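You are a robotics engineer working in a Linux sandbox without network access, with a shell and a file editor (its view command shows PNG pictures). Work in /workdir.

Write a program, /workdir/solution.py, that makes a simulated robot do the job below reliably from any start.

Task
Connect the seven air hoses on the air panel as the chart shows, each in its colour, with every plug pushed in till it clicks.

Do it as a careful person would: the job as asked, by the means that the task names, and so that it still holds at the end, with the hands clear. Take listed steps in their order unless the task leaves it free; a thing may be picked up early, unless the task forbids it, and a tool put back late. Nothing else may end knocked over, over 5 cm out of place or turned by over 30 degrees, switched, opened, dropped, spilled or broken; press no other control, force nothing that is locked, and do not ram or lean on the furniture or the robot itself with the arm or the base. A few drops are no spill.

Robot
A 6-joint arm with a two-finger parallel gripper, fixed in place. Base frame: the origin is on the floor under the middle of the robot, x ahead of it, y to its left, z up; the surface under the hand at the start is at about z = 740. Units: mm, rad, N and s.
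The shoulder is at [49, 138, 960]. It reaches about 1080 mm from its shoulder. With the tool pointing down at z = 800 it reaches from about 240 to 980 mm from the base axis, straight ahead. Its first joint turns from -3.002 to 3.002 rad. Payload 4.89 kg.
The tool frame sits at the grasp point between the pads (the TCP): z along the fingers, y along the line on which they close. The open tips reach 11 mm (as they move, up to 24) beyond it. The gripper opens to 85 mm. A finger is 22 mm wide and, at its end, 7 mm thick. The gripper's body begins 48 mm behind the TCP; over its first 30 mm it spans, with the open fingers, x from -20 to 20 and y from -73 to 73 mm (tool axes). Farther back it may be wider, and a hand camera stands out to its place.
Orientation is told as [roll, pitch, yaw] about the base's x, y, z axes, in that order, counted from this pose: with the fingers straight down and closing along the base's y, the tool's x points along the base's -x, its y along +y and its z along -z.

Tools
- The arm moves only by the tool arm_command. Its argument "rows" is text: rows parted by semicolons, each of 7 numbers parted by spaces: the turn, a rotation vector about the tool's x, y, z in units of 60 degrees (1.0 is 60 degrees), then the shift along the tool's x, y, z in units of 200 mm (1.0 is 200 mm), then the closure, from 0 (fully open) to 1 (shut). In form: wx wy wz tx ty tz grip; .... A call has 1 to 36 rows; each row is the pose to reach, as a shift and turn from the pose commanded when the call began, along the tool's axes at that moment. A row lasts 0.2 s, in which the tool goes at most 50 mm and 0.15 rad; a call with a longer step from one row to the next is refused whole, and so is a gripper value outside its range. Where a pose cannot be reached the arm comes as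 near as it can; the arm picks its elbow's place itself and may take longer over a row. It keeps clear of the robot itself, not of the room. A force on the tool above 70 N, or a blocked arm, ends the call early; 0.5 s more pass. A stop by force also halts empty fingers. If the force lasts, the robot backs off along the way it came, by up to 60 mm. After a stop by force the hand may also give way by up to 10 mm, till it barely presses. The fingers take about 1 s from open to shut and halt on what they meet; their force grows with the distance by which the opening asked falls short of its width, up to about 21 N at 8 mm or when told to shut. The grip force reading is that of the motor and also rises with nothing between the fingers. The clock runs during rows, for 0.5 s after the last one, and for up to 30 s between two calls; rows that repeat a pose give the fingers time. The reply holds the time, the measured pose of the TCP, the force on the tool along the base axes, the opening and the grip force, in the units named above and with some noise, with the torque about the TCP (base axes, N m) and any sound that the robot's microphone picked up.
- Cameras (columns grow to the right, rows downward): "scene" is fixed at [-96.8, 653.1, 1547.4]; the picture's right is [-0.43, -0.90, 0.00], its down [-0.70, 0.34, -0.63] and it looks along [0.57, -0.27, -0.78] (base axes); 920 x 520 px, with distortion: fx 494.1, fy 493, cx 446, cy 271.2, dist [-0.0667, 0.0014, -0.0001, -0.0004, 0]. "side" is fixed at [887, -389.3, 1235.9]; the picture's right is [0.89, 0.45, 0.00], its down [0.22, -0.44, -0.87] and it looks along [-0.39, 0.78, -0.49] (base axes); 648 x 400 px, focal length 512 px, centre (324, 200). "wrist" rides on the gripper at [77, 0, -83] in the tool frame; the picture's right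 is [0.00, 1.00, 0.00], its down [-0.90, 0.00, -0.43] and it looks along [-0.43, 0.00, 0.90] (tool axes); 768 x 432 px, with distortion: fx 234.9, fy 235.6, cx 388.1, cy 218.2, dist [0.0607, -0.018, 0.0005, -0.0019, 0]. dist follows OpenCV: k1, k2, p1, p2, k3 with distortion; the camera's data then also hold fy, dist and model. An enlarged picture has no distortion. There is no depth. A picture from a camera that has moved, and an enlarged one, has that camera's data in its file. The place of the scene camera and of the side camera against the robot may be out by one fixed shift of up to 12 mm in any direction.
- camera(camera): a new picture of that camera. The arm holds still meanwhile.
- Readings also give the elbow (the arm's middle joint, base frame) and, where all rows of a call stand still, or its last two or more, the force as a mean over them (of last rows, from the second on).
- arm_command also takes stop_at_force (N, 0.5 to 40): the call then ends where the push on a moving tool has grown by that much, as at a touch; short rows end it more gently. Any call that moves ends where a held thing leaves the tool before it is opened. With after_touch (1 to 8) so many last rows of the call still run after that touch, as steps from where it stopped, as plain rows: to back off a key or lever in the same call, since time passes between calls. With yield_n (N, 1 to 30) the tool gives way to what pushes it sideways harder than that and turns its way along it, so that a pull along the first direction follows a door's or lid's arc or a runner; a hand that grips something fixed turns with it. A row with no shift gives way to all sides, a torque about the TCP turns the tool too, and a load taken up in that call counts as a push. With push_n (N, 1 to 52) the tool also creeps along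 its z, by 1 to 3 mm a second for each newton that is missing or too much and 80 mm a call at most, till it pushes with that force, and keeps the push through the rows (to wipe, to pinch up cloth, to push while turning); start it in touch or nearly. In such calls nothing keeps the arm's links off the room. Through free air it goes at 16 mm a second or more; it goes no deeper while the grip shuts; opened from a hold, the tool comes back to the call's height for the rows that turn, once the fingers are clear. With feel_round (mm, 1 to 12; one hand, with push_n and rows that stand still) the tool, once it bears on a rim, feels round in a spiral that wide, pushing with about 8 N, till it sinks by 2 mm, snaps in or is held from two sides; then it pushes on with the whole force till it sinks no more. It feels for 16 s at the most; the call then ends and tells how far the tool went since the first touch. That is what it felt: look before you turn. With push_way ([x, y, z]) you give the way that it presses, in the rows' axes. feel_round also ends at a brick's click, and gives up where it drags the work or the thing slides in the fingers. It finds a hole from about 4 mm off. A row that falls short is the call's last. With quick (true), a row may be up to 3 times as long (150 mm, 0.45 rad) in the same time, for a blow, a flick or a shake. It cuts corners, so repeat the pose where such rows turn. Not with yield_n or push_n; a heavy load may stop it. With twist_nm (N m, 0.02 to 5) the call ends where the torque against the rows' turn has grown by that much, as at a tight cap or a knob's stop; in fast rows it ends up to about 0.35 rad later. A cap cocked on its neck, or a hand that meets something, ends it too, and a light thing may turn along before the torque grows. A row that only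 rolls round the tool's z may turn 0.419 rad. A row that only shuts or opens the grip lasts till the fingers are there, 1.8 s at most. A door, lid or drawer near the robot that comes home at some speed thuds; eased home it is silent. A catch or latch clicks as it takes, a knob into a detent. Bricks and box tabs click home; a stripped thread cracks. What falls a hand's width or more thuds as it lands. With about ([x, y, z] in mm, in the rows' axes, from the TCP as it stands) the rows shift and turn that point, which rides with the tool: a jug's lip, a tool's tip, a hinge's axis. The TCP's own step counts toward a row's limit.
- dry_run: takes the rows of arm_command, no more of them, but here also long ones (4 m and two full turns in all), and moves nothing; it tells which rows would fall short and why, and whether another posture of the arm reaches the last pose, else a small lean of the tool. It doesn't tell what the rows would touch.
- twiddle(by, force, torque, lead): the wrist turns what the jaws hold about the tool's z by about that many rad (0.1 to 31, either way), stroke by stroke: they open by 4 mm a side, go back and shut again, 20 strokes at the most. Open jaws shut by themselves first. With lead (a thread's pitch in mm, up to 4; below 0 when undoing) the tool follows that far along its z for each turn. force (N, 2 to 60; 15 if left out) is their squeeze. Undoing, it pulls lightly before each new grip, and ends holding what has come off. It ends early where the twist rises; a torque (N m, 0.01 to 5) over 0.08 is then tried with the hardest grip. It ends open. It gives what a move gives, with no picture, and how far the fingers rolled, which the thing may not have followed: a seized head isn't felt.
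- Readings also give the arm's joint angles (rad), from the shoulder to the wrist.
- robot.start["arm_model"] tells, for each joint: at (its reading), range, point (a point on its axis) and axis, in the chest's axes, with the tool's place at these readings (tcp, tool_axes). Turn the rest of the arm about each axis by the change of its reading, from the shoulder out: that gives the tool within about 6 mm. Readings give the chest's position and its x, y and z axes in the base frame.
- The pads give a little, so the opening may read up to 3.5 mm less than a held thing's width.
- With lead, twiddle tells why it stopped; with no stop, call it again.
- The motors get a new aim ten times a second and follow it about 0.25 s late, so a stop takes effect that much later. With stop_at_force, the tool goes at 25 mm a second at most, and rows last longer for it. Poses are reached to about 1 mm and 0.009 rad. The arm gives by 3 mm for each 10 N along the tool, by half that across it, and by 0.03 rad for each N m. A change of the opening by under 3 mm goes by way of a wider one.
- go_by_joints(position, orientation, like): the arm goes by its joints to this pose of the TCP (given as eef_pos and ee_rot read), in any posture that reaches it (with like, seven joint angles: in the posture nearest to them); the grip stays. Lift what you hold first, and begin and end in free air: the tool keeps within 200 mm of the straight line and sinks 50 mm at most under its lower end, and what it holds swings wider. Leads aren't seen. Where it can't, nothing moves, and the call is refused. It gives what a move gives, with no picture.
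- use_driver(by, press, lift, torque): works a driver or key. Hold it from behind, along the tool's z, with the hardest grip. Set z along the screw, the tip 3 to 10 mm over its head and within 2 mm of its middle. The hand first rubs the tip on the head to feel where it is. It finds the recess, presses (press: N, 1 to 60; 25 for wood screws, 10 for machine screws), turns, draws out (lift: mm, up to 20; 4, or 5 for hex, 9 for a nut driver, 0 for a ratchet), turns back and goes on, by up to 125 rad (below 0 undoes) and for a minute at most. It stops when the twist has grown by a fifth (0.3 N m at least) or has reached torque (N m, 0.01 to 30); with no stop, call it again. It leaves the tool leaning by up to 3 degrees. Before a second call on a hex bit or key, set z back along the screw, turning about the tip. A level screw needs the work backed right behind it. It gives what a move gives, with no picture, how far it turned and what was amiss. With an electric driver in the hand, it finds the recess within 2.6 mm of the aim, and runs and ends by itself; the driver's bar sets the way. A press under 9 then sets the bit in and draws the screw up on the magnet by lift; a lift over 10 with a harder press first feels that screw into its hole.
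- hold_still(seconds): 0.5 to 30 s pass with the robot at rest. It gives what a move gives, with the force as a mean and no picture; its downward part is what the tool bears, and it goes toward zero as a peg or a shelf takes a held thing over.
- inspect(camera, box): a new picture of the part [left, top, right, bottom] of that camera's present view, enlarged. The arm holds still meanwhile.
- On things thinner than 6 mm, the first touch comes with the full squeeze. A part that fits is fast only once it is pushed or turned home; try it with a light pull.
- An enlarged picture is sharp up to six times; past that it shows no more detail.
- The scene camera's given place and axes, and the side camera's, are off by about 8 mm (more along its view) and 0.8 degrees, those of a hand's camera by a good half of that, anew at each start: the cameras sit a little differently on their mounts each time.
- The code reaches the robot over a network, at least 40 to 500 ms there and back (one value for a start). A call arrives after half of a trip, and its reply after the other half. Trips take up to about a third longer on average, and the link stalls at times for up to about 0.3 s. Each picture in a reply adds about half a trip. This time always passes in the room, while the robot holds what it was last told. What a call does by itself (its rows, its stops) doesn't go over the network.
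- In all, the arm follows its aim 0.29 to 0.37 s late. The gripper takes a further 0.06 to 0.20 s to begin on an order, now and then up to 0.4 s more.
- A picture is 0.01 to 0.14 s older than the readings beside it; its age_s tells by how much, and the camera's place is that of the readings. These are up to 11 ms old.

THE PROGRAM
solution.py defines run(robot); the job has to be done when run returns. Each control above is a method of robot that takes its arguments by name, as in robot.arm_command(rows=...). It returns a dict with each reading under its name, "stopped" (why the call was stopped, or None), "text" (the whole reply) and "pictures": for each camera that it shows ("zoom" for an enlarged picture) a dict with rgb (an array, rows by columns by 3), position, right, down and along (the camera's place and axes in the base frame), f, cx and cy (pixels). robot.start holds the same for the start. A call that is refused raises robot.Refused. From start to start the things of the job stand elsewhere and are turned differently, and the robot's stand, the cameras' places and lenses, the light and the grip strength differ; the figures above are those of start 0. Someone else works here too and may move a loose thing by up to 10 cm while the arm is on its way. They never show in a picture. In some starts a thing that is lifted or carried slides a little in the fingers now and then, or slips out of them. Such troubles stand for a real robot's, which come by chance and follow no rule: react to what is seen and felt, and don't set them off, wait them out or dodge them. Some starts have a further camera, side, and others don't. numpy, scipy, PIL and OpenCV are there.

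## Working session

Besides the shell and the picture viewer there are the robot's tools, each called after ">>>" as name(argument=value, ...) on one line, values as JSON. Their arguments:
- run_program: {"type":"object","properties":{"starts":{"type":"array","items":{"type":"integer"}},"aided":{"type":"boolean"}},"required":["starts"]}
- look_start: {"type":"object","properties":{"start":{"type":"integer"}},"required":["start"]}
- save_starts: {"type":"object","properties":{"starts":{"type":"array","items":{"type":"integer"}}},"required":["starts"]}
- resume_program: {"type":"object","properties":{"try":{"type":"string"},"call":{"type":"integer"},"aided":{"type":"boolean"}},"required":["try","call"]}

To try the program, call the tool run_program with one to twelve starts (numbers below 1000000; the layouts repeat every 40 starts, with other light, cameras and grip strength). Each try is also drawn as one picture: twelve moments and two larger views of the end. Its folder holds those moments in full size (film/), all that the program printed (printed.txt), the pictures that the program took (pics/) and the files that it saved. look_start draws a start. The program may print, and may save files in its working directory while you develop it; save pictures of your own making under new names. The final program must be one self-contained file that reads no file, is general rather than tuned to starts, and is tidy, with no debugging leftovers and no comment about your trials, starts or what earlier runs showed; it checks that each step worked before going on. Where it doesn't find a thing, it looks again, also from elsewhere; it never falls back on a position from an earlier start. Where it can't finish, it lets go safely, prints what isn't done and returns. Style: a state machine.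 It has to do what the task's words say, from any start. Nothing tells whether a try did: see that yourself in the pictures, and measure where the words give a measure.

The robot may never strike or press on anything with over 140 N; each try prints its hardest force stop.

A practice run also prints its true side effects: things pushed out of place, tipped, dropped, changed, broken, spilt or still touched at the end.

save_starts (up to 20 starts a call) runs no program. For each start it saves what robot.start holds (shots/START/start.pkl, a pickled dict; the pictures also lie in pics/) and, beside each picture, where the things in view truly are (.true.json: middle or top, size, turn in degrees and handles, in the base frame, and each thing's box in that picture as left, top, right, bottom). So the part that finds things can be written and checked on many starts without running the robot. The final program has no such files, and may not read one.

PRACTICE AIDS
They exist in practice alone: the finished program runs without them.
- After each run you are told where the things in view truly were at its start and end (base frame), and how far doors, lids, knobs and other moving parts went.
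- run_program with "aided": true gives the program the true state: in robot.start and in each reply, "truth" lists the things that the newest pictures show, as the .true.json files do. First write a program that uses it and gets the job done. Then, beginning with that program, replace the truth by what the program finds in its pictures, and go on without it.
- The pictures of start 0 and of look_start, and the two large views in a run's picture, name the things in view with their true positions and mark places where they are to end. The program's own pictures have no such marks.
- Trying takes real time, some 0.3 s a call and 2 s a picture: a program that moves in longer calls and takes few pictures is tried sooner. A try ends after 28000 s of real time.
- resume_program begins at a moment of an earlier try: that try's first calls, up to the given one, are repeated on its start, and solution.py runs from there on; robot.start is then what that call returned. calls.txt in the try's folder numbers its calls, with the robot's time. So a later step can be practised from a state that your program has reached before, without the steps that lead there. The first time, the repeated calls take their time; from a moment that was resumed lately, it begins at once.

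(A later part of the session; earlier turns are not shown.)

```bash
cd /workdir && cat src/c_arm.py src/d_plugs.py
```

```text
# ------------------------------------------------------------------ the arm

FULL_GAP = 85.0
FINGER_TIP, FINGER_HALF_WIDTH = 24.0, 11.0


class Kinematics:
    """Joint angles and link places of the arm, elbow up, from the robot's own model."""

    def __init__(self, start):
        model = start["arm_model"]
        point, self.limits = np.array(model["point"]), np.array(model["range"])[[1, 3, 4, 6]]
        radial, across = heading(model["at"][0]), np.array(model["axis"][1])
        self.base = np.array(start["chest position"]) + point[0]

        def in_plane(v):
            return float(np.hypot(v @ radial, v[2]))

        self.upper, self.fore = in_plane(point[3] - point[1]), in_plane(point[4] - point[3])
        self.offset = float((point[5] - point[0]) @ across)
        last, tcp = point[6] - point[5], np.array(model["tcp"]) - point[5]
        tool_z = np.array(model["axis"][6])
        self.link = float(np.linalg.norm(last - tool_z * (last @ tool_z)))
        self.tool = float(tcp @ tool_z)

    def wrist(self, p, z):
        """The wrist's middle, the arm plane's radial and normal, and the wrist link's direction."""
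        middle = p - z * self.tool
        out = middle - self.base
        radial = heading(azimuth(out) - np.arcsin(min(1.0, self.offset / np.hypot(*out[:2]))))
        across = np.array([-radial[1], radial[0], 0.0])
        return middle, radial, across, unit(np.cross(z, across))

    def roll(self, pose):
        """The last joint's angle."""
        link = self.wrist(pose.p, pose.R[:, 2])[3]
        return float(np.arctan2(link @ pose.R[:, 1], -link @ pose.R[:, 0]))

    def rolled(self, p, z, roll):
        """The pose at p with this tool z and this angle of the last joint."""
        return Pose(p, axes_from(z, -self.wrist(p, z)[3]) @ turn(UP, roll))

    def links(self, pose, spare=12.0):
        """Spheres (x, y, z, radius) round the wrist and forearm, or None if out of reach."""
        middle, radial, across, link = self.wrist(pose.p, pose.R[:, 2])
        second = middle - link * self.link
        first = second - across * self.offset
        out, rise = (first - self.base) @ radial, first[2] - self.base[2]
        span = np.hypot(out, rise)
        if not 190 < span < self.upper + self.fore - spare or out < 100 or abs(pose.R[:, 2] @ across) > 0.92:
            return None
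        bend = np.arccos((span ** 2 - self.upper ** 2 - self.fore ** 2) / (2 * self.upper * self.fore))
        lift = np.arctan2(out, rise) - np.arctan2(self.fore * np.sin(bend), self.upper + self.fore * np.cos(bend))
        pitch = lift + bend - np.arctan2(-link[2], link @ radial)
        angles = np.array([lift, bend, wrap(pitch - 1.8) + 1.8, self.roll(pose)])
        meets_body = lift < -0.38 + 0.22 * max(0.0, azimuth(radial) - 0.45)
        if meets_body or np.any(angles < self.limits[:, 0] + 0.05) or np.any(angles > self.limits[:, 1] - 0.05):
            return None
        elbow = self.base + self.upper * (radial * np.sin(lift) + UP * np.cos(lift))
        places = [middle, middle - pose.R[:, 2] * 25, second, second - link * 20, (first + second) / 2, first,
                  0.75 * first + 0.25 * elbow, (first + elbow) / 2]
        return np.c_[places, [48, 48, 48, 48, 45, 56, 45, 45]]


@lru_cache(maxsize=None)
def hand_spheres(gap):
    """Spheres (x, y, z, radius) in the tool frame that cover the hand; fingertips first."""
    half, drop = gap / 2, 13 * (gap / FULL_GAP) ** 3
    spheres = [(x, side * (half + 3.5), 20.5 - drop, 3.5) for side in (-1, 1) for x in (-8, -3, 3, 8)]
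    spheres += [(x, side * (half + y), FINGER_TIP - drop, 0) for side in (-1, 1) for y in (0, 7)
                for x in (-FINGER_HALF_WIDTH, FINGER_HALF_WIDTH)]
    for side in (-1, 1):
        spheres += [(x, side * (half + 6.5), z - drop, 6.5) for x in (-5, 5) for z in (11, 3, -5, -13)]
        for k in (0, 1 / 3, 2 / 3, 1):
            for x in (-9, 9):
                spheres.append((x, side * ((half + 7) * (1 - k) + 13 * k), -24 - drop * (1 - k) - 50 * k, 9))
                spheres.append((x, side * ((half + 27) * (1 - k) + (54 + half / 5) * k), -26 - 42 * k, 9))
        spheres += [(0, side * 12, -67, 19), (0, side * 28, -85, 19), (-43, side * 7, -96, 17),
                    (-43, side * 7, -110, 17)]
    spheres += [(*heading(a)[:2] * 24, -116, 16) for a in np.arange(0, 6.2, np.pi / 4)]
    spheres += [(0, 0, z, 41) for z in (-140, -165, -190, -215)]
    return np.array(spheres + [(54, 0, -114, 11), (81, 0, -101, 20)], float)


class Arm:
    """Moves the tool along paths of poses and takes pictures."""

    def __init__(self, robot):
        self.robot, self.kinematics = robot, Kinematics(robot.start)
        self.clicked = False
        self.take(robot.start)
        self.aim, self.closure = self.pose, 1 - min(1.0, self.gap / FULL_GAP)
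        self.first_views = {name: View(picture) for name, picture in robot.start["pictures"].items()}
        self.lens = self.pose.seeing(self.first_views["wrist"].given)
        self.mount, self.gains = np.zeros(6), None

    def take(self, reply):
        self.reply = reply
        self.pose = Pose(np.array(reply["eef_pos"], float),
                         Rotation.from_euler("xyz", reply["ee_rot"]).as_matrix() @ TOOL_DOWN)
        self.gap = float(reply["finger_gap"])
        self.force = np.array(reply.get("mean force", reply["wrist_force"]), float)
        self.clicked |= any(line.startswith("heard") and ("snap" in line or "click" in line)
                            for line in reply["text"].splitlines())

    def send(self, poses, gap=None, **options):
        """One call with a row for each pose. True unless something stopped it."""
        if gap is not None:
            self.closure = max(0.0, 1 - gap / FULL_GAP)
        rows = [[*Rotation.from_matrix(self.aim.R.T @ pose.R).as_rotvec() / (np.pi / 3),
                 *self.aim.local(pose.p) / 200, self.closure] for pose in poses]
        self.take(self.robot.arm_command(rows="; ".join(" ".join(f"{v:.5f}" for v in row) for row in rows),
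                                         **options))
        stopped = bool(self.reply["stopped"]) or "out of reach" in self.reply["text"]
        resting = len(poses) > 1 and poses[-1] is poses[-2] and np.linalg.norm(self.force) < 2
        astray = np.linalg.norm(self.pose.p - poses[-1].p) > 5 or turn_between(self.pose, poses[-1]) > 0.03
        self.aim = self.pose if stopped or resting and astray else poses[-1]
        return not stopped

    def between(self, a, b, share):
        """A pose on the way from a to b that keeps the last joint inside its range."""
        za, zb = a.R[:, 2], b.R[:, 2]
        z = turn(unit(np.cross(za, zb)), angle_between(za, zb) * share) @ za
        roll = self.kinematics.roll(a) * (1 - share) + self.kinematics.roll(b) * share
        return self.kinematics.rolled(a.p + (b.p - a.p) * share, z, roll)

    def trace(self, poses, step, swing):
        """The path through the poses, cut into pieces of at most `step` mm and `swing` rad."""
        path = [poses[0]]
        for a, b in zip(poses, poses[1:]):
            count = max(1, int(np.ceil(max(np.linalg.norm(b.p - a.p) / step, turn_between(a, b) / swing,
                                           abs(self.kinematics.roll(b) - self.kinematics.roll(a)) / swing))))
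            path += [self.between(a, b, k / count) for k in range(1, count + 1)]
        return path

    def move(self, *poses, speed=220.0, gap=None, rest=0, **options):
        """Goes through the poses, easing in and out. True unless something stopped it."""
        step, swing = speed * 0.2, min(0.135, 0.03 + speed / 1500)
        path = self.trace([self.aim, *poses], step / 6, swing / 6)
        done = np.cumsum([0] + [max(np.linalg.norm(b.p - a.p) / step, turn_between(a, b) / swing)
                                for a, b in zip(path, path[1:])])
        ramp = 2 if speed > 60 else 0
        count = max(1, int(np.ceil(done[-1] + min(ramp, done[-1]))))
        pace = np.minimum(np.minimum(np.arange(1, count + 1), np.arange(count, 0, -1)) / (ramp + 1), 1)
        rows = []
        for at in np.interp(np.cumsum(pace) / pace.sum() * done[-1], done, np.arange(len(path)))[:-1]:
            k = min(int(at), len(path) - 2)
            rows.append(self.between(path[k], path[k + 1], at - k))
        rows += [poses[-1]] * (1 + rest)
        return all(self.send(rows[k:k + 36], gap, **options) for k in range(0, len(rows), 36))

    def home_in(self, goal, way_back, distances, point):
        """Closes in on the goal in stages, making good the error of a point that rides with the tool.

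        Returns the shift that makes the error good, or None if the tool met something.
        """
        shift = np.zeros(3)
        for distance in distances:
            stage = goal.shifted(way_back * distance)
            if not self.move(stage.shifted(shift), speed=55) or np.linalg.norm(self.force) > 6:
                return None
            shift += stage.apply(point) - self.pose.apply(point)
        return shift

    def grip(self, gap):
        self.send([self.aim] * 2, gap)

    def camera_view(self, pose):
        """What the hand camera would cover with the tool at this pose (no pixels)."""
        view = View.__new__(View)
        view.__dict__.update(self.first_views["wrist"].__dict__, given=pose.carrying(self.lens), cache={})
        view.remount(self.mount)
        return view

    def looking_at(self, target, distance, bearing, zenith, raised=0.2):
        """The tool pose that puts the camera `distance` from the target, toward `bearing` and
        `zenith` off the vertical, with the target `raised` rad above the picture's middle."""
        side = np.cross(UP, heading(bearing))
        lens = axes_from(turn(side, zenith + raised) @ -UP, -side)
        place = target + turn(side, zenith) @ UP * distance
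        R = lens @ self.lens.R.T
        return Pose(place - R @ self.lens.p, R)

    def picture(self, points=None, margin=0.0):
        """A hand camera picture, enlarged on the points if there are any."""
        if points is None:
            return self.hand_view(self.robot.camera(camera="wrist")["pictures"]["wrist"])
        view, points = self.camera_view(self.pose), np.reshape(points, (-1, 3))
        pixels, pad = view.project(points), margin * view.pixels_per_mm(points.mean(0))
        low, high = np.clip(pixels.min(0) - pad, 0, view.size), np.clip(pixels.max(0) + pad, 0, view.size)
        half = view.size / 2 * np.clip(((high - low) / view.size).max(), 1 / 6, 0.9)
        middle = np.clip((low + high) / 2, half, view.size - half)
        box = [int(round(v)) for v in (*(middle - half), *(middle + half))]
        return self.hand_view(self.robot.inspect(camera="wrist", box=box)["pictures"]["zoom"])

    def hand_view(self, picture):
        """Places the camera by the tool's own reading, so that eye and hand share one frame."""
        return View({**picture, "position": self.pose.apply(self.lens.p)}, self.mount, self.gains)


def turn_between(a, b):
    return float(np.arccos(np.clip(((a.R * b.R).sum() - 1) / 2, -1, 1)))



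# ------------------------------------------------------------------ seeing plugs and hoses

def colour_share(view, colour):
    """For each pixel, how much of it is filled with this hose colour (0 to 1)."""
    if colour not in view.cache:
        r, g, b = np.moveaxis(cv2.GaussianBlur(view.balanced(), (0, 0), 0.7), -1, 0)
        strength, stray, peak = {"blue": (b - r, np.maximum(g - 0.75 * b, 0) * 2, b),
                                 "yellow": ((r + g) / 2 - b, np.maximum(np.abs(g - 0.85 * r) - 0.15 * r, 0) * 3, r),
                                 "red": (r - (g + b) / 2, np.maximum(np.abs(g - b) - 0.08 * r, 0) * 2, r)}[colour]
        near = np.ones((7, 7), np.uint8)
        pure = cv2.dilate(np.clip(((strength - stray) / (peak + 20) - 0.26) / 0.1, 0, 1), near)
        strength = np.maximum(strength - stray, 0)
        view.cache[colour] = pure * np.clip((strength / (cv2.dilate(strength, near) + 1) - 0.3) / 0.4, 0, 1)
    return view.cache[colour]


def plug_pose(middle, nose, roll=0.0):
    """A plug's frame: the middle of its body, z toward its nose, x out of the flat on top."""
    return Pose(np.array(middle, float), axes_from(nose, UP + [1e-6, 0, 0]) @ turn(UP, roll))


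def on_axis(plug, distances):
    return plug.p + np.outer(distances, plug.R[:, 2])


def outline(view, plug):
    """The body's outline in the picture: its corners and each side's outward normal."""
    pixels = view.project(plug.apply(PLUG_CORNERS))
    corners = pixels[cv2.convexHull(pixels.astype(np.float32), returnPoints=False)[:, 0]]
    return corners, unit((np.roll(corners, -1, 0) - corners)[:, ::-1] * [1, -1])


def outside_by(view, plug, pixels):
    corners, normals = outline(view, plug)
    return (pixels @ normals.T - (corners * normals).sum(1)).max(1) / view.pixels_per_mm(plug.p)


def plug_edges(view, colour, plug, reach):
    """Pixels of the coloured edge near the body's outline, and how many places were searched."""
    corners, normals = outline(view, plug)
    scale, closed = view.pixels_per_mm(plug.p), np.r_[corners, corners[:1]]
    along = np.r_[0, np.cumsum(np.linalg.norm(np.diff(closed, axis=0), axis=1))]
    at = (np.arange(72) + 0.5) / 72 * along[-1]
    places = np.c_[np.interp(at, along, closed[:, 0]), np.interp(at, along, closed[:, 1])]
    normals = normals[np.searchsorted(along, at) - 1]
    steel = view.project(on_axis(plug, PLUG_ENDS[:, 0]))
    free = (np.linalg.norm(places[:, None] - steel, axis=-1) > PLUG_ENDS[:, 1] * scale).all(1)
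    free &= view.inside(places, reach * scale)
    steps = np.linspace(-1, 1, 25) * max(reach * scale, 2.5)
    profile = read_pixels(colour_share(view, colour), places[:, None] + normals[:, None] * steps[:, None])
    fall = (profile[:, :-1] >= 0.5) & (profile[:, 1:] < 0.5)
    k = np.where(fall, np.abs(steps[:-1]), np.inf).argmin(1)
    before, after = profile[np.arange(72), k], profile[np.arange(72), k + 1]
    offset = steps[k] + (steps[1] - steps[0]) * (before - 0.5) / np.maximum(before - after, 1e-3)
    return (places + normals * offset[:, None])[free & fall.any(1)], max(int(free.sum()), 20)


def fit_plug(views, colour, guess, slack):
    """The plug's pose that suits its outline in all views, and the worst view's match (0 to 1).

    `slack` tells how far the guess may be out along and about the plug's x, y and z.
    """
    def pose(x):
        return Pose(guess.apply(x[:3]), guess.R @ turn(x[3:6], 1.0))

    def errors(x):
        """In mm; the last unknown is by how many pixels blur has eaten into the outline."""
        return [outside_by(view, pose(x), pixels) + x[6] / scale
                for view, (pixels, _), scale in zip(views, edges, scales)]

    def misfit(x):
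        error = np.concatenate(errors(x))
        return np.r_[error / (1 + (error * 6 / reach) ** 2) ** 0.3, x[:6] / slack * 0.4, x[6] * 0.8]

    x, scales = np.zeros(7), [view.pixels_per_mm(guess.p) for view in views]
    for reach in (6.0, 3.5, 1.8, 1.2):
        edges = [plug_edges(view, colour, pose(x), reach) for view in views]
        x = least_squares(misfit, x, x_scale=[1, 1, 1, 0.1, 0.1, 0.2, 1], max_nfev=12, ftol=1e-3).x
    match = min((np.abs(error) < 0.4 + 0.5 / scale).sum() / count
                for error, (_, count), scale in zip(errors(x), edges, scales))
    return pose(x), float(match)


def hose_behind(view, colour, plug):
    """How clearly a hose leaves the plug's tail, past a steel ferrule, with none at its nose."""
    share = colour_share(view, colour)
    across = unit(np.cross(plug.R[:, 2], plug.p - view.pose.p))
    band = on_axis(plug, [-25, -28, -31, 26, 29, 32])[:, None] + np.outer([-3, -1.5, 0, 1.5, 3], across)
    hose = view.sample(share, band).max(1)
    return float(hose[:3].mean() - 0.5 * hose[3:].mean())


@dataclass
class Sighting:
    """A loose plug seen in a picture; `paired` if its hose visibly ends in another loose plug."""
    plug: Pose
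    view: View
    match: float
    paired: bool = False


def guess_plug(view, colour, pixel, room):
    """Rough poses, lying flat and standing on its nose, of a plug whose body shows at this pixel."""
    share, ray = colour_share(view, colour), view.rays(pixel)[0]
    body = np.array([(y, s) for y in (-5, 0, 5) for s in (-9, -4, 4, 9)], float)
    bare = np.array([(y, s) for y in (-11, 11) for s in (-9, 0, 9)] + [(0, 19), (0, 24), (0, -18)], float)
    guesses = []
    for pitch in (0.0, 0.6):
        middle = room.resting_place(view.pose.p, ray, BODY_RADIUS + 20 * np.sin(pitch))
        scored = []
        for yaw in np.radians(range(0, 360, 10)):
            plug = plug_pose(middle, heading(yaw) * np.cos(pitch) - UP * np.sin(pitch))
            axes = np.array([unit(np.cross(plug.R[:, 2], ray)), plug.R[:, 2]])
            score = view.sample(share, middle + body @ axes).mean() - view.sample(share, middle + bare @ axes).mean()
            scored.append((score + 0.5 * hose_behind(view, colour, plug), yaw, plug))
        guesses.append(max(scored)[2])
    return guesses


def loose_plugs(view, colour, room):
    """All plugs of this colour that lie loose in the picture."""
    mask = (colour_share(view, colour) > 0.5).astype(np.uint8)
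    depth = cv2.GaussianBlur(cv2.distanceTransform(mask, cv2.DIST_L2, 5), (0, 0), 1.5)
    peaks = np.argwhere((depth >= cv2.dilate(depth, np.ones((5, 5), np.uint8))) & (depth > 1.5))[:, ::-1]
    fixed = room.panel.apply([place + UP * (BODY_HALF if name in room.plugged else -3)
                              for name, place in SOCKETS.items()])
    tried, found = list(view.project(fixed)), []
    for pixel in sorted(peaks, key=lambda p: -depth[p[1], p[0]]):
        ray = view.rays(pixel)[0]
        if ray[2] > -0.25:
            continue
        middle = room.resting_place(view.pose.p, ray, BODY_RADIUS)
        scale = view.pixels_per_mm(middle)
        if (not 4 < depth[pixel[1], pixel[0]] / scale < 12 or room.chart_distance(middle[None])[0] < 0
                or np.linalg.norm(np.array(tried) - pixel, axis=1).min() < 11 * scale):
            continue
        tried.append(pixel)
        flat, raised = guess_plug(view, colour, pixel, room)
        fits = [fit_plug([view], colour, flat, np.array([0.5, 8, 8, 0.5, 0.01, 0.03])),
                fit_plug([view], colour, raised, np.array([3, 8, 3, 0.5, 0.15, 0.2]))]
        flat, raised = (match + 0.3 * hose_behind(view, colour, plug) for plug, match in fits)
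        plug, match = fits[1 if raised > flat + 0.12 else 0]
        if match > 0.55 and hose_behind(view, colour, plug) > 0.3:
            found.append(Sighting(plug, view, match))
    pieces = cv2.connectedComponents(cv2.dilate(mask, np.ones((3, 3), np.uint8)))[1]
    tails = [np.clip(view.project(on_axis(seen.plug, [-28])[0]), 0, view.size - 1).astype(int) for seen in found]
    hoses = [pieces[row, column] for column, row in tails]
    for seen, hose in zip(found, hoses):
        seen.paired = hose > 0 and hoses.count(hose) == 2
    return found


def locate_plug(first, view, colour, room):
    """The plug of an earlier sighting, placed in space by a second picture; None if it has moved or is hidden."""
    best = None
    for second in loose_plugs(view, colour, room):
        eyes = np.array([first.view.pose.p, view.pose.p])
        rays = unit(np.array([first.plug.p, second.plug.p]) - eyes)
        depths = np.linalg.lstsq(rays.T * [1, -1], eyes[1] - eyes[0], rcond=None)[0]
        nearest = eyes + rays * depths[:, None]
        if np.linalg.norm(nearest[0] - nearest[1]) > 4 or np.linalg.norm(nearest[1] - second.plug.p) > 45:
            continue
        for pitch, roll in itertools.product((0.0, 0.45, 0.9, 1.3), (0.0, np.pi / 6)):
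            nose = unit(level(second.plug.R[:, 2])) * np.cos(pitch) - UP * np.sin(pitch)
            plug, match = fit_plug([first.view, view], colour, plug_pose(nearest.mean(0), nose, roll),
                                   np.array([5, 5, 5, 0.6, 0.6, 0.5]))
            if best is None or match > best.match:
                best = Sighting(plug, view, match)
            if match > 0.95:
                break
    if best is None or best.match < 0.55:
        return None
    plug = best.plug
    hover = plug.p[2] - room.surface(plug.p)[0] - BODY_RADIUS
    if abs(hover) < 1.6 and abs(plug.R[2, 2]) < 0.06:
        ray = plug.p - view.pose.p
        best.plug = plug_pose(plug.p - ray / ray[2] * hover, level(plug.R[:, 2]))
    return best


# ------------------------------------------------------------------ the chart

def chart_face(chart):
    """The board's own frame: x to the right from the middle of its foot, y up its face."""
    return Pose(chart.p, chart.R @ turn([1, 0, 0], np.pi / 2 - CHART_LEAN))


def find_chart(view, panel):
    """Where the chart stands behind the panel, found by its row of tiles, or None."""
    colourful = np.minimum(sum(colour_share(view, colour) for colour in COLOURS), 1)
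    scale = view.pixels_per_mm(panel.apply([0, 150, 30]))
    edge = TILE_MIDDLES[-1] + TILE_HALF

    def marks(xs, ys):
        return chart_face(upright(0, 0, 0, 0)).apply(grid(xs, ys, 0).reshape(-1, 3))

    def search(image, inner, outer, around, reach, step, turns):
        shifts = around + grid(*[np.arange(-r, r + step / 2, step) for r in reach], 0).reshape(-1, 3) @ panel.R.T
        best = []
        for yaw in turns:
            inside, beside = (view.sample(image, shifts[:, None] + points @ turn(UP, yaw).T).mean(1)
                              for points in (inner, outer))
            best.append(((inside - beside).max(), yaw, upright(*shifts[(inside - beside).argmax()], yaw)))
        return max(best)

    rim = [TILE_ROW - TILE_HALF + 3, TILE_ROW + TILE_HALF - 3]
    inner = np.r_[marks(TILE_MIDDLES, rim), marks(np.r_[TILE_MIDDLES - 24, TILE_MIDDLES + 24], [TILE_ROW])]
    outer = np.r_[marks(TILE_MIDDLES[::2], [-10, 82]), marks([-edge - 18, edge + 18], [20, 36, 52])]
    _, yaw, chart = search(cv2.GaussianBlur(colourful, (0, 0), 6 * scale), inner, outer, panel.apply([0, 220, 0]),
                           (400, 180), 12, panel.yaw + np.radians(np.arange(-45, 46, 3)))
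    outer = np.r_[marks(TILE_MIDDLES, [rim[0] - 6, rim[1] + 6]), marks([-edge - 3, edge + 3], [20, 36, 52]),
                  marks(TILE_MIDDLES[1:] - 29, [TILE_ROW])]
    for reach, step, blur in ((20, 2.0, 2.0), (3, 0.5, 1.2)):
        score, yaw, chart = search(cv2.GaussianBlur(colourful, (0, 0), blur * scale), inner, outer, chart.p,
                                   (reach, reach), step, yaw + np.arange(-10, 11) * step / 300)
    return chart if score > 0.3 else None


def read_links(view, chart):
    """The hoses that the chart asks for, or None if it can't be read for sure."""
    face, links = chart_face(chart), []
    for number, middle in zip(NUMBERS, TILE_MIDDLES):
        tile = face.apply(grid(middle + np.arange(-20, 21, 4), TILE_ROW + np.arange(-20, 21, 4), 0))
        colour = max(COLOURS, key=lambda c: view.sample(colour_share(view, c), tile).mean())
        drawn = []
        for letter in LETTERS:
            line = np.linspace([SOCKETS[number][0], NUMBER_ROW, 0], [SOCKETS[letter][0], LETTER_ROW, 0], 40)[3:-3]
            band = face.apply(line[:, None] + np.outer([-2, 0, 2], unit(np.cross(line[1] - line[0], UP))))
            drawn.append(view.sample(colour_share(view, colour), band).max(1).mean())
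        second, first = np.sort(drawn)[-2:]
        if first < 0.55 or second > first - 0.12:
            return None
        links.append(Link(number, LETTERS[int(np.argmax(drawn))], colour))
    return links if len({link.letter for link in links}) == len(LETTERS) else None
```

```bash
cd /workdir && cat src/e_room.py src/f_plan.py
```

```text
# ------------------------------------------------------------------ keeping clear of things

@dataclass(eq=False)
class Link:
    """A hose as the chart asks for it; `free` is where its other plug lies while only one is in."""
    number: str
    letter: str
    colour: str
    free: np.ndarray = None


class Room:
    """The bench, the panel, the chart and the hoses plugged in so far."""

    def __init__(self, panel):
        self.panel, self.chart = panel, None
        self.links, self.plugged = [], set()
        self.rebuild()

    def seated(self, link):
        return [name for name in (link.number, link.letter) if name in self.plugged]

    def half_joined(self):
        return [link for link in self.links if len(self.seated(link)) == 1]

    def rebuild(self, in_work=None):
        """Takes in the seated plugs and their hoses, but for the hose in work."""
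        parts = [part[:5] for part in PANEL_PARTS]
        for name, (u, v, top) in SOCKETS.items():
            parts.append((u - RING_RADIUS, u + RING_RADIUS, v - RING_RADIUS, v + RING_RADIUS, top))
            if name in self.plugged:
                parts.append((u - 7.5, u + 7.5, v - 7.5, v + 7.5, top + BODY_HALF + FERRULE_END))
        self.boxes = np.array(parts, float)
        t = np.linspace(0, 1, 31)[:, None]
        hoses = [np.full((1, 3), 1e5)]
        for link in self.links:
            ends = [self.outlet(name) for name in self.seated(link)]
            if len(ends) == 2:
                rise = np.sqrt(HOSE_LENGTH ** 2 - ((ends[1] - ends[0]) ** 2).sum()) * 0.44
                hoses.append(ends[0] + (ends[1] - ends[0]) * t * t * (3 - 2 * t) + UP * rise * 4 * t * (1 - t))
            elif ends and link is not in_work:
                hoses.append(ends[0] + (link.free - ends[0]) * t + UP * 100 * t * (1 - t) ** 2)
        self.hoses = cKDTree(np.concatenate(hoses))

    def socket(self, name):
        return self.panel.apply(SOCKETS[name])

    def outlet(self, name):
        """Where the hose leaves a plug seated in this socket."""
        return self.socket(name) + UP * (BODY_HALF + FERRULE_END)

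    def beside_boxes(self, points):
        u, v, z = self.panel.local(points).T[:, :, None]
        u0, u1, v0, v1, top = self.boxes.T
        return np.maximum(u0 - u, u - u1), np.maximum(v0 - v, v - v1), z - top

    def surface(self, points):
        """The height of whatever is under the points."""
        du, dv, _ = self.beside_boxes(np.reshape(points, (-1, 3)))
        return self.panel.p[2] + np.where((du < 0) & (dv < 0), self.boxes[:, 4], 0).max(1)

    def resting_place(self, origin, ray, height):
        """Where the ray comes down to this height above the panel or the bench."""
        places = origin + np.outer((self.panel.p[2] + height + np.arange(54, -1, -1) - origin[2]) / ray[2], ray)
        return places[np.argmax(places[:, 2] - height <= self.surface(places) + 1e-6)]

    def chart_distance(self, points):
        if self.chart is None:
            return np.full(len(points), np.inf)
        x, y, z = self.chart.local(points).T
        return np.max([np.abs(x) - CHART_HALF_WIDTH, y - CHART_DEPTH, z - CHART_HEIGHT * np.cos(CHART_LEAN),
                       z * np.sin(CHART_LEAN) - y * np.cos(CHART_LEAN)], axis=0)

    def clearances(self, spheres):
        """Each sphere's distance from anything solid, and from the arching hoses."""
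        points, radii = spheres[:, :3], spheres[:, 3]
        solid = np.minimum(points[:, 2] - self.panel.p[2], self.chart_distance(points))
        low = solid - radii < 150
        if low.any():
            gaps = np.array(self.beside_boxes(points[low]))
            boxes = np.linalg.norm(np.maximum(gaps, 0), axis=0) + np.minimum(gaps.max(0), 0)
            solid[low] = np.minimum(solid[low], boxes.min(1))
        return solid - radii, np.minimum(self.hoses.query(points)[0] - radii - 2.5, 1e3)


# ------------------------------------------------------------------ planning

@dataclass
class Grasp:
    pose: Pose
    gap: float
    cost: float
    plugs_in: bool = True

    def stand_off(self, distance=45.0):
        return self.pose.shifted(-self.pose.R[:, 2] * distance)


@dataclass
class Hold:
    """A plug in the hand: its pose in the tool frame, and the socket its hose's other end is in."""
    plug: Pose
    tether: str = None

    def tool_pose(self, middle, nose, side):
        """The tool pose that has the plug at `middle`, pointing along `nose`, the hand toward `side`."""
        R = axes_from(nose, side) @ axes_from(self.plug.R[:, 2], -UP).T
        return Pose(middle - R @ self.plug.p, R)

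    def dangling_tip(self, pose):
        """Where the nose of the other plug hangs while the hose hangs free."""
        plug = pose.carrying(self.plug)
        nose, hand = plug.R[:, 2], plug.R[:, 0]
        return plug.p - level(37 * nose + 27 * hand) - UP * (HOSE_LENGTH + 28 + 56 * min(0.0, nose[2]))


class Planner:
    """Chooses poses and paths that the arm reaches and that touch nothing."""

    def __init__(self, arm, room):
        self.arm, self.room = arm, room

    def clearance(self, pose, gap, load=(), spare=14.0):
        """The least distance from solid things and from hoses; far below zero if out of reach."""
        links = self.arm.kinematics.links(pose, spare)
        if links is None:
            return -1e3, -1e3
        hand = hand_spheres(round(gap))
        solid, soft = self.room.clearances(np.r_[np.c_[pose.apply(hand[:, :3]), hand[:, 3]], links,
                                                 np.reshape(load, (-1, 4))])
        return solid.min(), soft.min()

    def path_cost(self, poses, gap, hold=None, dangling=False):
        """Grows with a path's length and with its nearness to hoses; infinite if it can't be taken."""
        path = self.arm.trace(poses, 25, 0.15)
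        reached = [self.arm.kinematics.links(pose, 3.0) is not None for pose in path]
        first = int(np.argmax(reached))
        if first > 4 or not all(reached[first:]):
            return np.inf
        path = path[first:]
        done = np.cumsum([0] + [np.linalg.norm(b.p - a.p) + 100 * turn_between(a, b) for a, b in zip(path, path[1:])])
        cost, solids = done[-1], []
        for pose in path:
            load = []
            if hold:
                plug = pose.carrying(hold.plug)
                load = [(*point, 6) for point in on_axis(plug, [-16, 0, 19])]
                if dangling:
                    tip = hold.dangling_tip(pose)
                    load += [(*(tip + UP * z), 22) for z in range(22, 260, 40)]
                    cost += max(0.0, BENCH_FRONT + 90 - self.room.panel.local(tip)[1])
                if hold.tether:
                    cost += 40 * max(0.0, self.hose_needed(hold.tether, plug) - HOSE_LENGTH + 25)
            solid, soft = self.clearance(pose, gap, load, spare=3.0)
            solids.append(solid)
            cost += (12 if dangling else 3) * max(0.0, 35 - soft)
        needed = np.minimum(15, np.minimum(solids[0] + 0.2 * done, solids[-1] + 0.2 * (done[-1] - done)))
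        return cost if np.all(np.array(solids) >= needed - 1) else np.inf

    def hose_needed(self, tether, plug):
        """About how much hose it takes to reach from a seated plug to this one without pulling."""
        start, end = self.room.outlet(tether), on_axis(plug, [-FERRULE_END])[0]
        bends = np.array([angle_between(UP, end - start), angle_between(plug.R[:, 2], end - start)])
        return np.linalg.norm(end - start) + 16 * (bends - np.sin(bends)).sum()

    def route(self, goal, gap, hold=None, dangling=False):
        """The poses to pass on the way to the goal, or None."""
        start, panel = self.arm.aim, self.room.panel

        def raised(pose, height, front):
            pull = max(0.0, panel.local(pose.p)[1] - front)
            return pose.shifted(UP * max(0.0, height - pose.p[2]) - panel.R[:, 1] * pull)

        def length(poses):
            return sum(np.linalg.norm(b.p - a.p) for a, b in zip([start] + poses, poses))

        if self.arm.kinematics.links(goal, 3.0) is None:
            return None
        options, level_with = [[goal]], max(start.p[2], goal.p[2])
        for front, rise in itertools.product((np.inf, -130, -200, -250), (0, 50, 100, 160, 240)):
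            options.append([raised(start, level_with + rise, front), raised(goal, level_with + rise, front), goal])
        best, least = None, np.inf
        for poses in sorted(options, key=length):
            if length(poses) < least - 150 and (cost := self.path_cost([start] + poses, gap, hold, dangling)) < least:
                best, least = poses, cost
        if best is None:
            costed = ((self.path_cost([start] + poses, gap, hold, dangling), poses) for poses in self.detours(goal))
            clear = list(itertools.islice((option for option in costed if np.isfinite(option[0])), 5))
            best = min(clear, key=lambda option: option[0])[1] if clear else None
        return best

    def detours(self, goal):
        """Ways to the goal through a pose beside the straight line, ever farther from it."""
        start, draw = self.arm.aim, np.random.default_rng(0).uniform
        for spread in np.linspace(0.4, 1.2, 250):
            middle = self.arm.between(start, goal, draw(0.25, 0.75))
            place = middle.p + spread * draw([-150, -150, -30], [150, 150, 200])
            via = self.arm.kinematics.rolled(place, unit(middle.R[:, 2] + spread * draw(-0.6, 0.6, 3) - UP * 0.2),
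                                             self.arm.kinematics.roll(middle))
            if self.arm.kinematics.links(via) is not None:
                yield [start.shifted(UP * draw(0, 60)), via, goal.shifted(UP * draw(0, 60)), goal]

    def viewpoints(self, target, distance, zenith, bearing=-np.pi / 2):
        """Tool poses to look at the target from, the nearest to the wish first."""
        changes = itertools.product((0, 50, 110), np.radians([0, 12, -12, 25]), np.radians([0, -30, 30, -60, 60]))
        for farther, lower, aside in sorted(changes, key=lambda c: c[0] / 200 + abs(c[1]) + abs(c[2]) / 2):
            pose = self.arm.looking_at(target, distance + farther, self.room.panel.yaw + bearing + aside,
                                       min(zenith + lower, 1.15))
            if min(self.clearance(pose, FULL_GAP)) > 25:
                yield pose

    def grasp(self, seen, slants):
        """The best way to take the plug with the tool at one of these angles to its nose, or None."""
        plug, best = seen.plug, None
        nose = plug.R[:, 2]
        colourful = np.minimum(sum(colour_share(seen.view, colour) for colour in COLOURS), 1)
        options = []
        for (slant, extra), roll, side in itertools.product(slants.items(), GRASP_ROLLS, (1, -1)):
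            top = turn(nose, roll) @ axes_from(nose, UP)[:, 0]
            slant = side * np.radians(slant)
            R = axes_from(nose, top) @ plug_in_hand(slant, 0).R.T
            if R[2, 2] < -0.4 and (side > 0 or slant < -STEEPEST_PLUGGING):
                options.append((extra + 25 * abs(R[2, 1]) + abs(roll) + (side < 0), len(options), slant, R))
        for base, _, slant, R in sorted(options):
            if best is not None and base >= best.cost:
                break
            for gap, narrow in ((32.0, 0.0), (24.0, 2.0)):
                grasp = self.deepest_grasp(plug, slant, R, gap)
                if grasp is None:
                    continue
                tips = grid([-10, -5, 0, 5, 10], np.r_[-7:0:2, 1:8:2], FINGER_TIP).reshape(-1, 3)
                tips[:, 1] += np.sign(tips[:, 1]) * gap / 2
                grasp.cost += base + narrow + 20 * seen.view.sample(colourful, grasp.pose.apply(tips)).mean()
                if best is None or grasp.cost < best.cost:
                    best = grasp
        return best

    def deepest_grasp(self, plug, slant, R, gap):
        """Slides the fingers down over the plug as far as there is room."""
        for bite in np.arange(10, 3.9 if abs(slant) < STEEPEST_PLUGGING else 0.9, -0.5):
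            grasp = Grasp(Pose(plug.p - R @ plug_in_hand(slant, bite).p, R), gap, 0.4 * (10 - bite))
            solid, soft = self.clearance(grasp.pose, gap)
            if solid < -bite:
                return None
            if solid >= 1.3:
                away, away_soft = self.clearance(grasp.stand_off(), gap, spare=6.0)
                grasp.cost += 0.15 * max(0.0, 20 - min(soft, away_soft))
                return grasp if away > 4 else None
        return None

    def lifting(self, hold):
        """The poses that lift a plug till the rest of its hose hangs free, or None."""
        start, panel = self.arm.aim, self.room.panel
        plug = start.carrying(hold.plug)
        changes = itertools.product((0, -70, 70, -140, 140), (0, -70, 70, -140, 140, -210, -280), (0, 0.5, -0.5),
                                    (0, 0.7, -0.3))
        for du, dv, swing, dip in sorted(changes, key=lambda c: np.hypot(1.5 * c[0], c[1]) + 90 * np.abs(c[2:]).sum()):
            aside = panel.R @ [du, dv, 0]
            nose = heading(azimuth(plug.R[:, 2]) + swing) * np.cos(dip) - UP * np.sin(dip)
            top = hold.tool_pose(plug.p + aside + UP * (HOSE_LENGTH + 85), nose, UP)
            if self.arm.kinematics.links(top) is None or panel.local(plug.p + aside)[1] < min(
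                    BENCH_FRONT + 50, panel.local(plug.p)[1] - 1):
                continue
            poses = [start.shifted(UP * 20 + aside / 14), top]
            if np.isfinite(self.path_cost(poses, self.arm.gap, hold)):
                return poses
        return None

    def laying(self, hold, landing, goal, tilt):
        """Poses that set the dangling plug down on `landing` and draw the hose out till the tool is at the goal.

        At first the hand is tilted about the held plug by the rotation vector `tilt`.
        """
        middle = goal.apply(hold.plug.p)

        def tilted(share):
            R = turn(tilt, share)
            return Pose(middle + R @ (goal.p - middle), R @ goal.R)

        start = landing - hold.dangling_tip(tilted(1))
        return [tilted(share).shifted(level(start) * out + UP * start[2] * height) for out, height, share in LAYING_PATH]

    def landing(self, link):
        """Where to lay a hose's free plug: in front of the panel, to the left of those already there."""
        panel = self.room.panel
        taken = [panel.local(other.free)[0] for other in self.room.half_joined()]
        offset = min([55 - 30 * len(taken)] + [u - 60 - SOCKETS[link.number][0] for u in taken])
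        return panel.apply([SOCKETS[link.number][0] + max(offset, -45), LANDING_ROW, 0])

    def lean(self, hold, name):
        """What speaks against plugging into this socket with this hold, and the side the hand best leans to."""
        wish = np.radians(170 if name in NUMBERS else -90)
        best = (np.inf, None)
        for change in sorted(np.radians(range(-70, 71, 10)), key=abs):
            if 10 * abs(change) >= best[0]:
                break
            side = heading(self.room.panel.yaw + wish + change)
            seated = hold.tool_pose(self.room.socket(name) + UP * BODY_HALF, -UP, side)
            solid, soft = np.min([self.clearance(pose, 24) for pose in
                                  (seated, seated.shifted(UP * 40), seated.shifted(-seated.R[:, 2] * RETREAT))], axis=0)
            cost = 10 * abs(change) + 3 * max(0.0, 1 - solid) + 0.2 * max(0.0, 15 - soft)
            if solid > -2 and cost < best[0]:
                best = (cost, side)
        return best

    def plugging_slants(self, name):
        """The slants with which the hand can plug into this socket, each with what speaks against it."""
        slants = {}
        for slant, extra in (NUMBER_SLANTS if name in NUMBERS else LETTER_SLANTS).items():
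            cost, side = self.lean(Hold(plug_in_hand(np.radians(slant), 6.0)), name)
            if side is not None:
                slants[slant] = extra + cost
        return slants


def plug_in_hand(slant, bite):
    """A plug's pose in the tool frame, with the fingers reaching `bite` past its axis and short of its nose."""
    frame = Pose(UP * FINGER_TIP, axes_from([np.sin(slant), 0, np.cos(slant)], -UP))
    return Pose(frame.apply([bite - FINGER_HALF_WIDTH * abs(np.cos(slant)), 0,
                             FINGER_HALF_WIDTH * abs(np.sin(slant)) - 8.5]), frame.R)


RETREAT = 45.0
LANDING_ROW = -240.0
# The hand's way while it lays a hose out: the shares that are left of the distance, the height and the tilt.
LAYING_PATH = [(1, 1.15, 1), (1, 1, 1), (0.72, 0.9, 1), (0.5, 0.65, 0.9), (0.33, 0.33, 0.6), (0.2, 0.08, 0.25),
               (0.1, 0.02, 0), (0, 0, 0)]
GRASP_ROLLS = np.radians([0, 8, -8, 16, -16, 24, -24, 40, -40, 60, -60, 90, -90, 135, -135, 180])
# Angles between the tool and the plug's nose, in degrees, each with what speaks against it.
NUMBER_SLANTS = {45: 0.0, 40: 1.0, 49: 1.5, 34: 3.0}
LETTER_SLANTS = {61: 0.0, 55: 0.7, 48: 1.5, 40: 3.0}
STEEPEST_PLUGGING = np.radians(70)
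MOVING_SLANTS = {90: 0.0, 75: 0.5, 105: 0.5, 120: 1.5, 135: 2.5}


def work_order(links):
    """Each link twice, for its number and then for its letter.

    Links that cross form a group. Its numbers are plugged from right to left, so that the hand leans
    over empty sockets. Then come its letters, the farthest aside first, so that no hose has to
    swing round a plug that is already in.
    """
    order, group, rest = [], [], sorted(links, key=lambda link: link.number)
    while rest:
        group.append(rest.pop())
        if all(other.letter < link.letter for other in rest for link in group):
            order += group + sorted(group, key=lambda link: -abs(SOCKETS[link.letter][0] - SOCKETS[link.number][0] - 30))
            group = []
    return order
```

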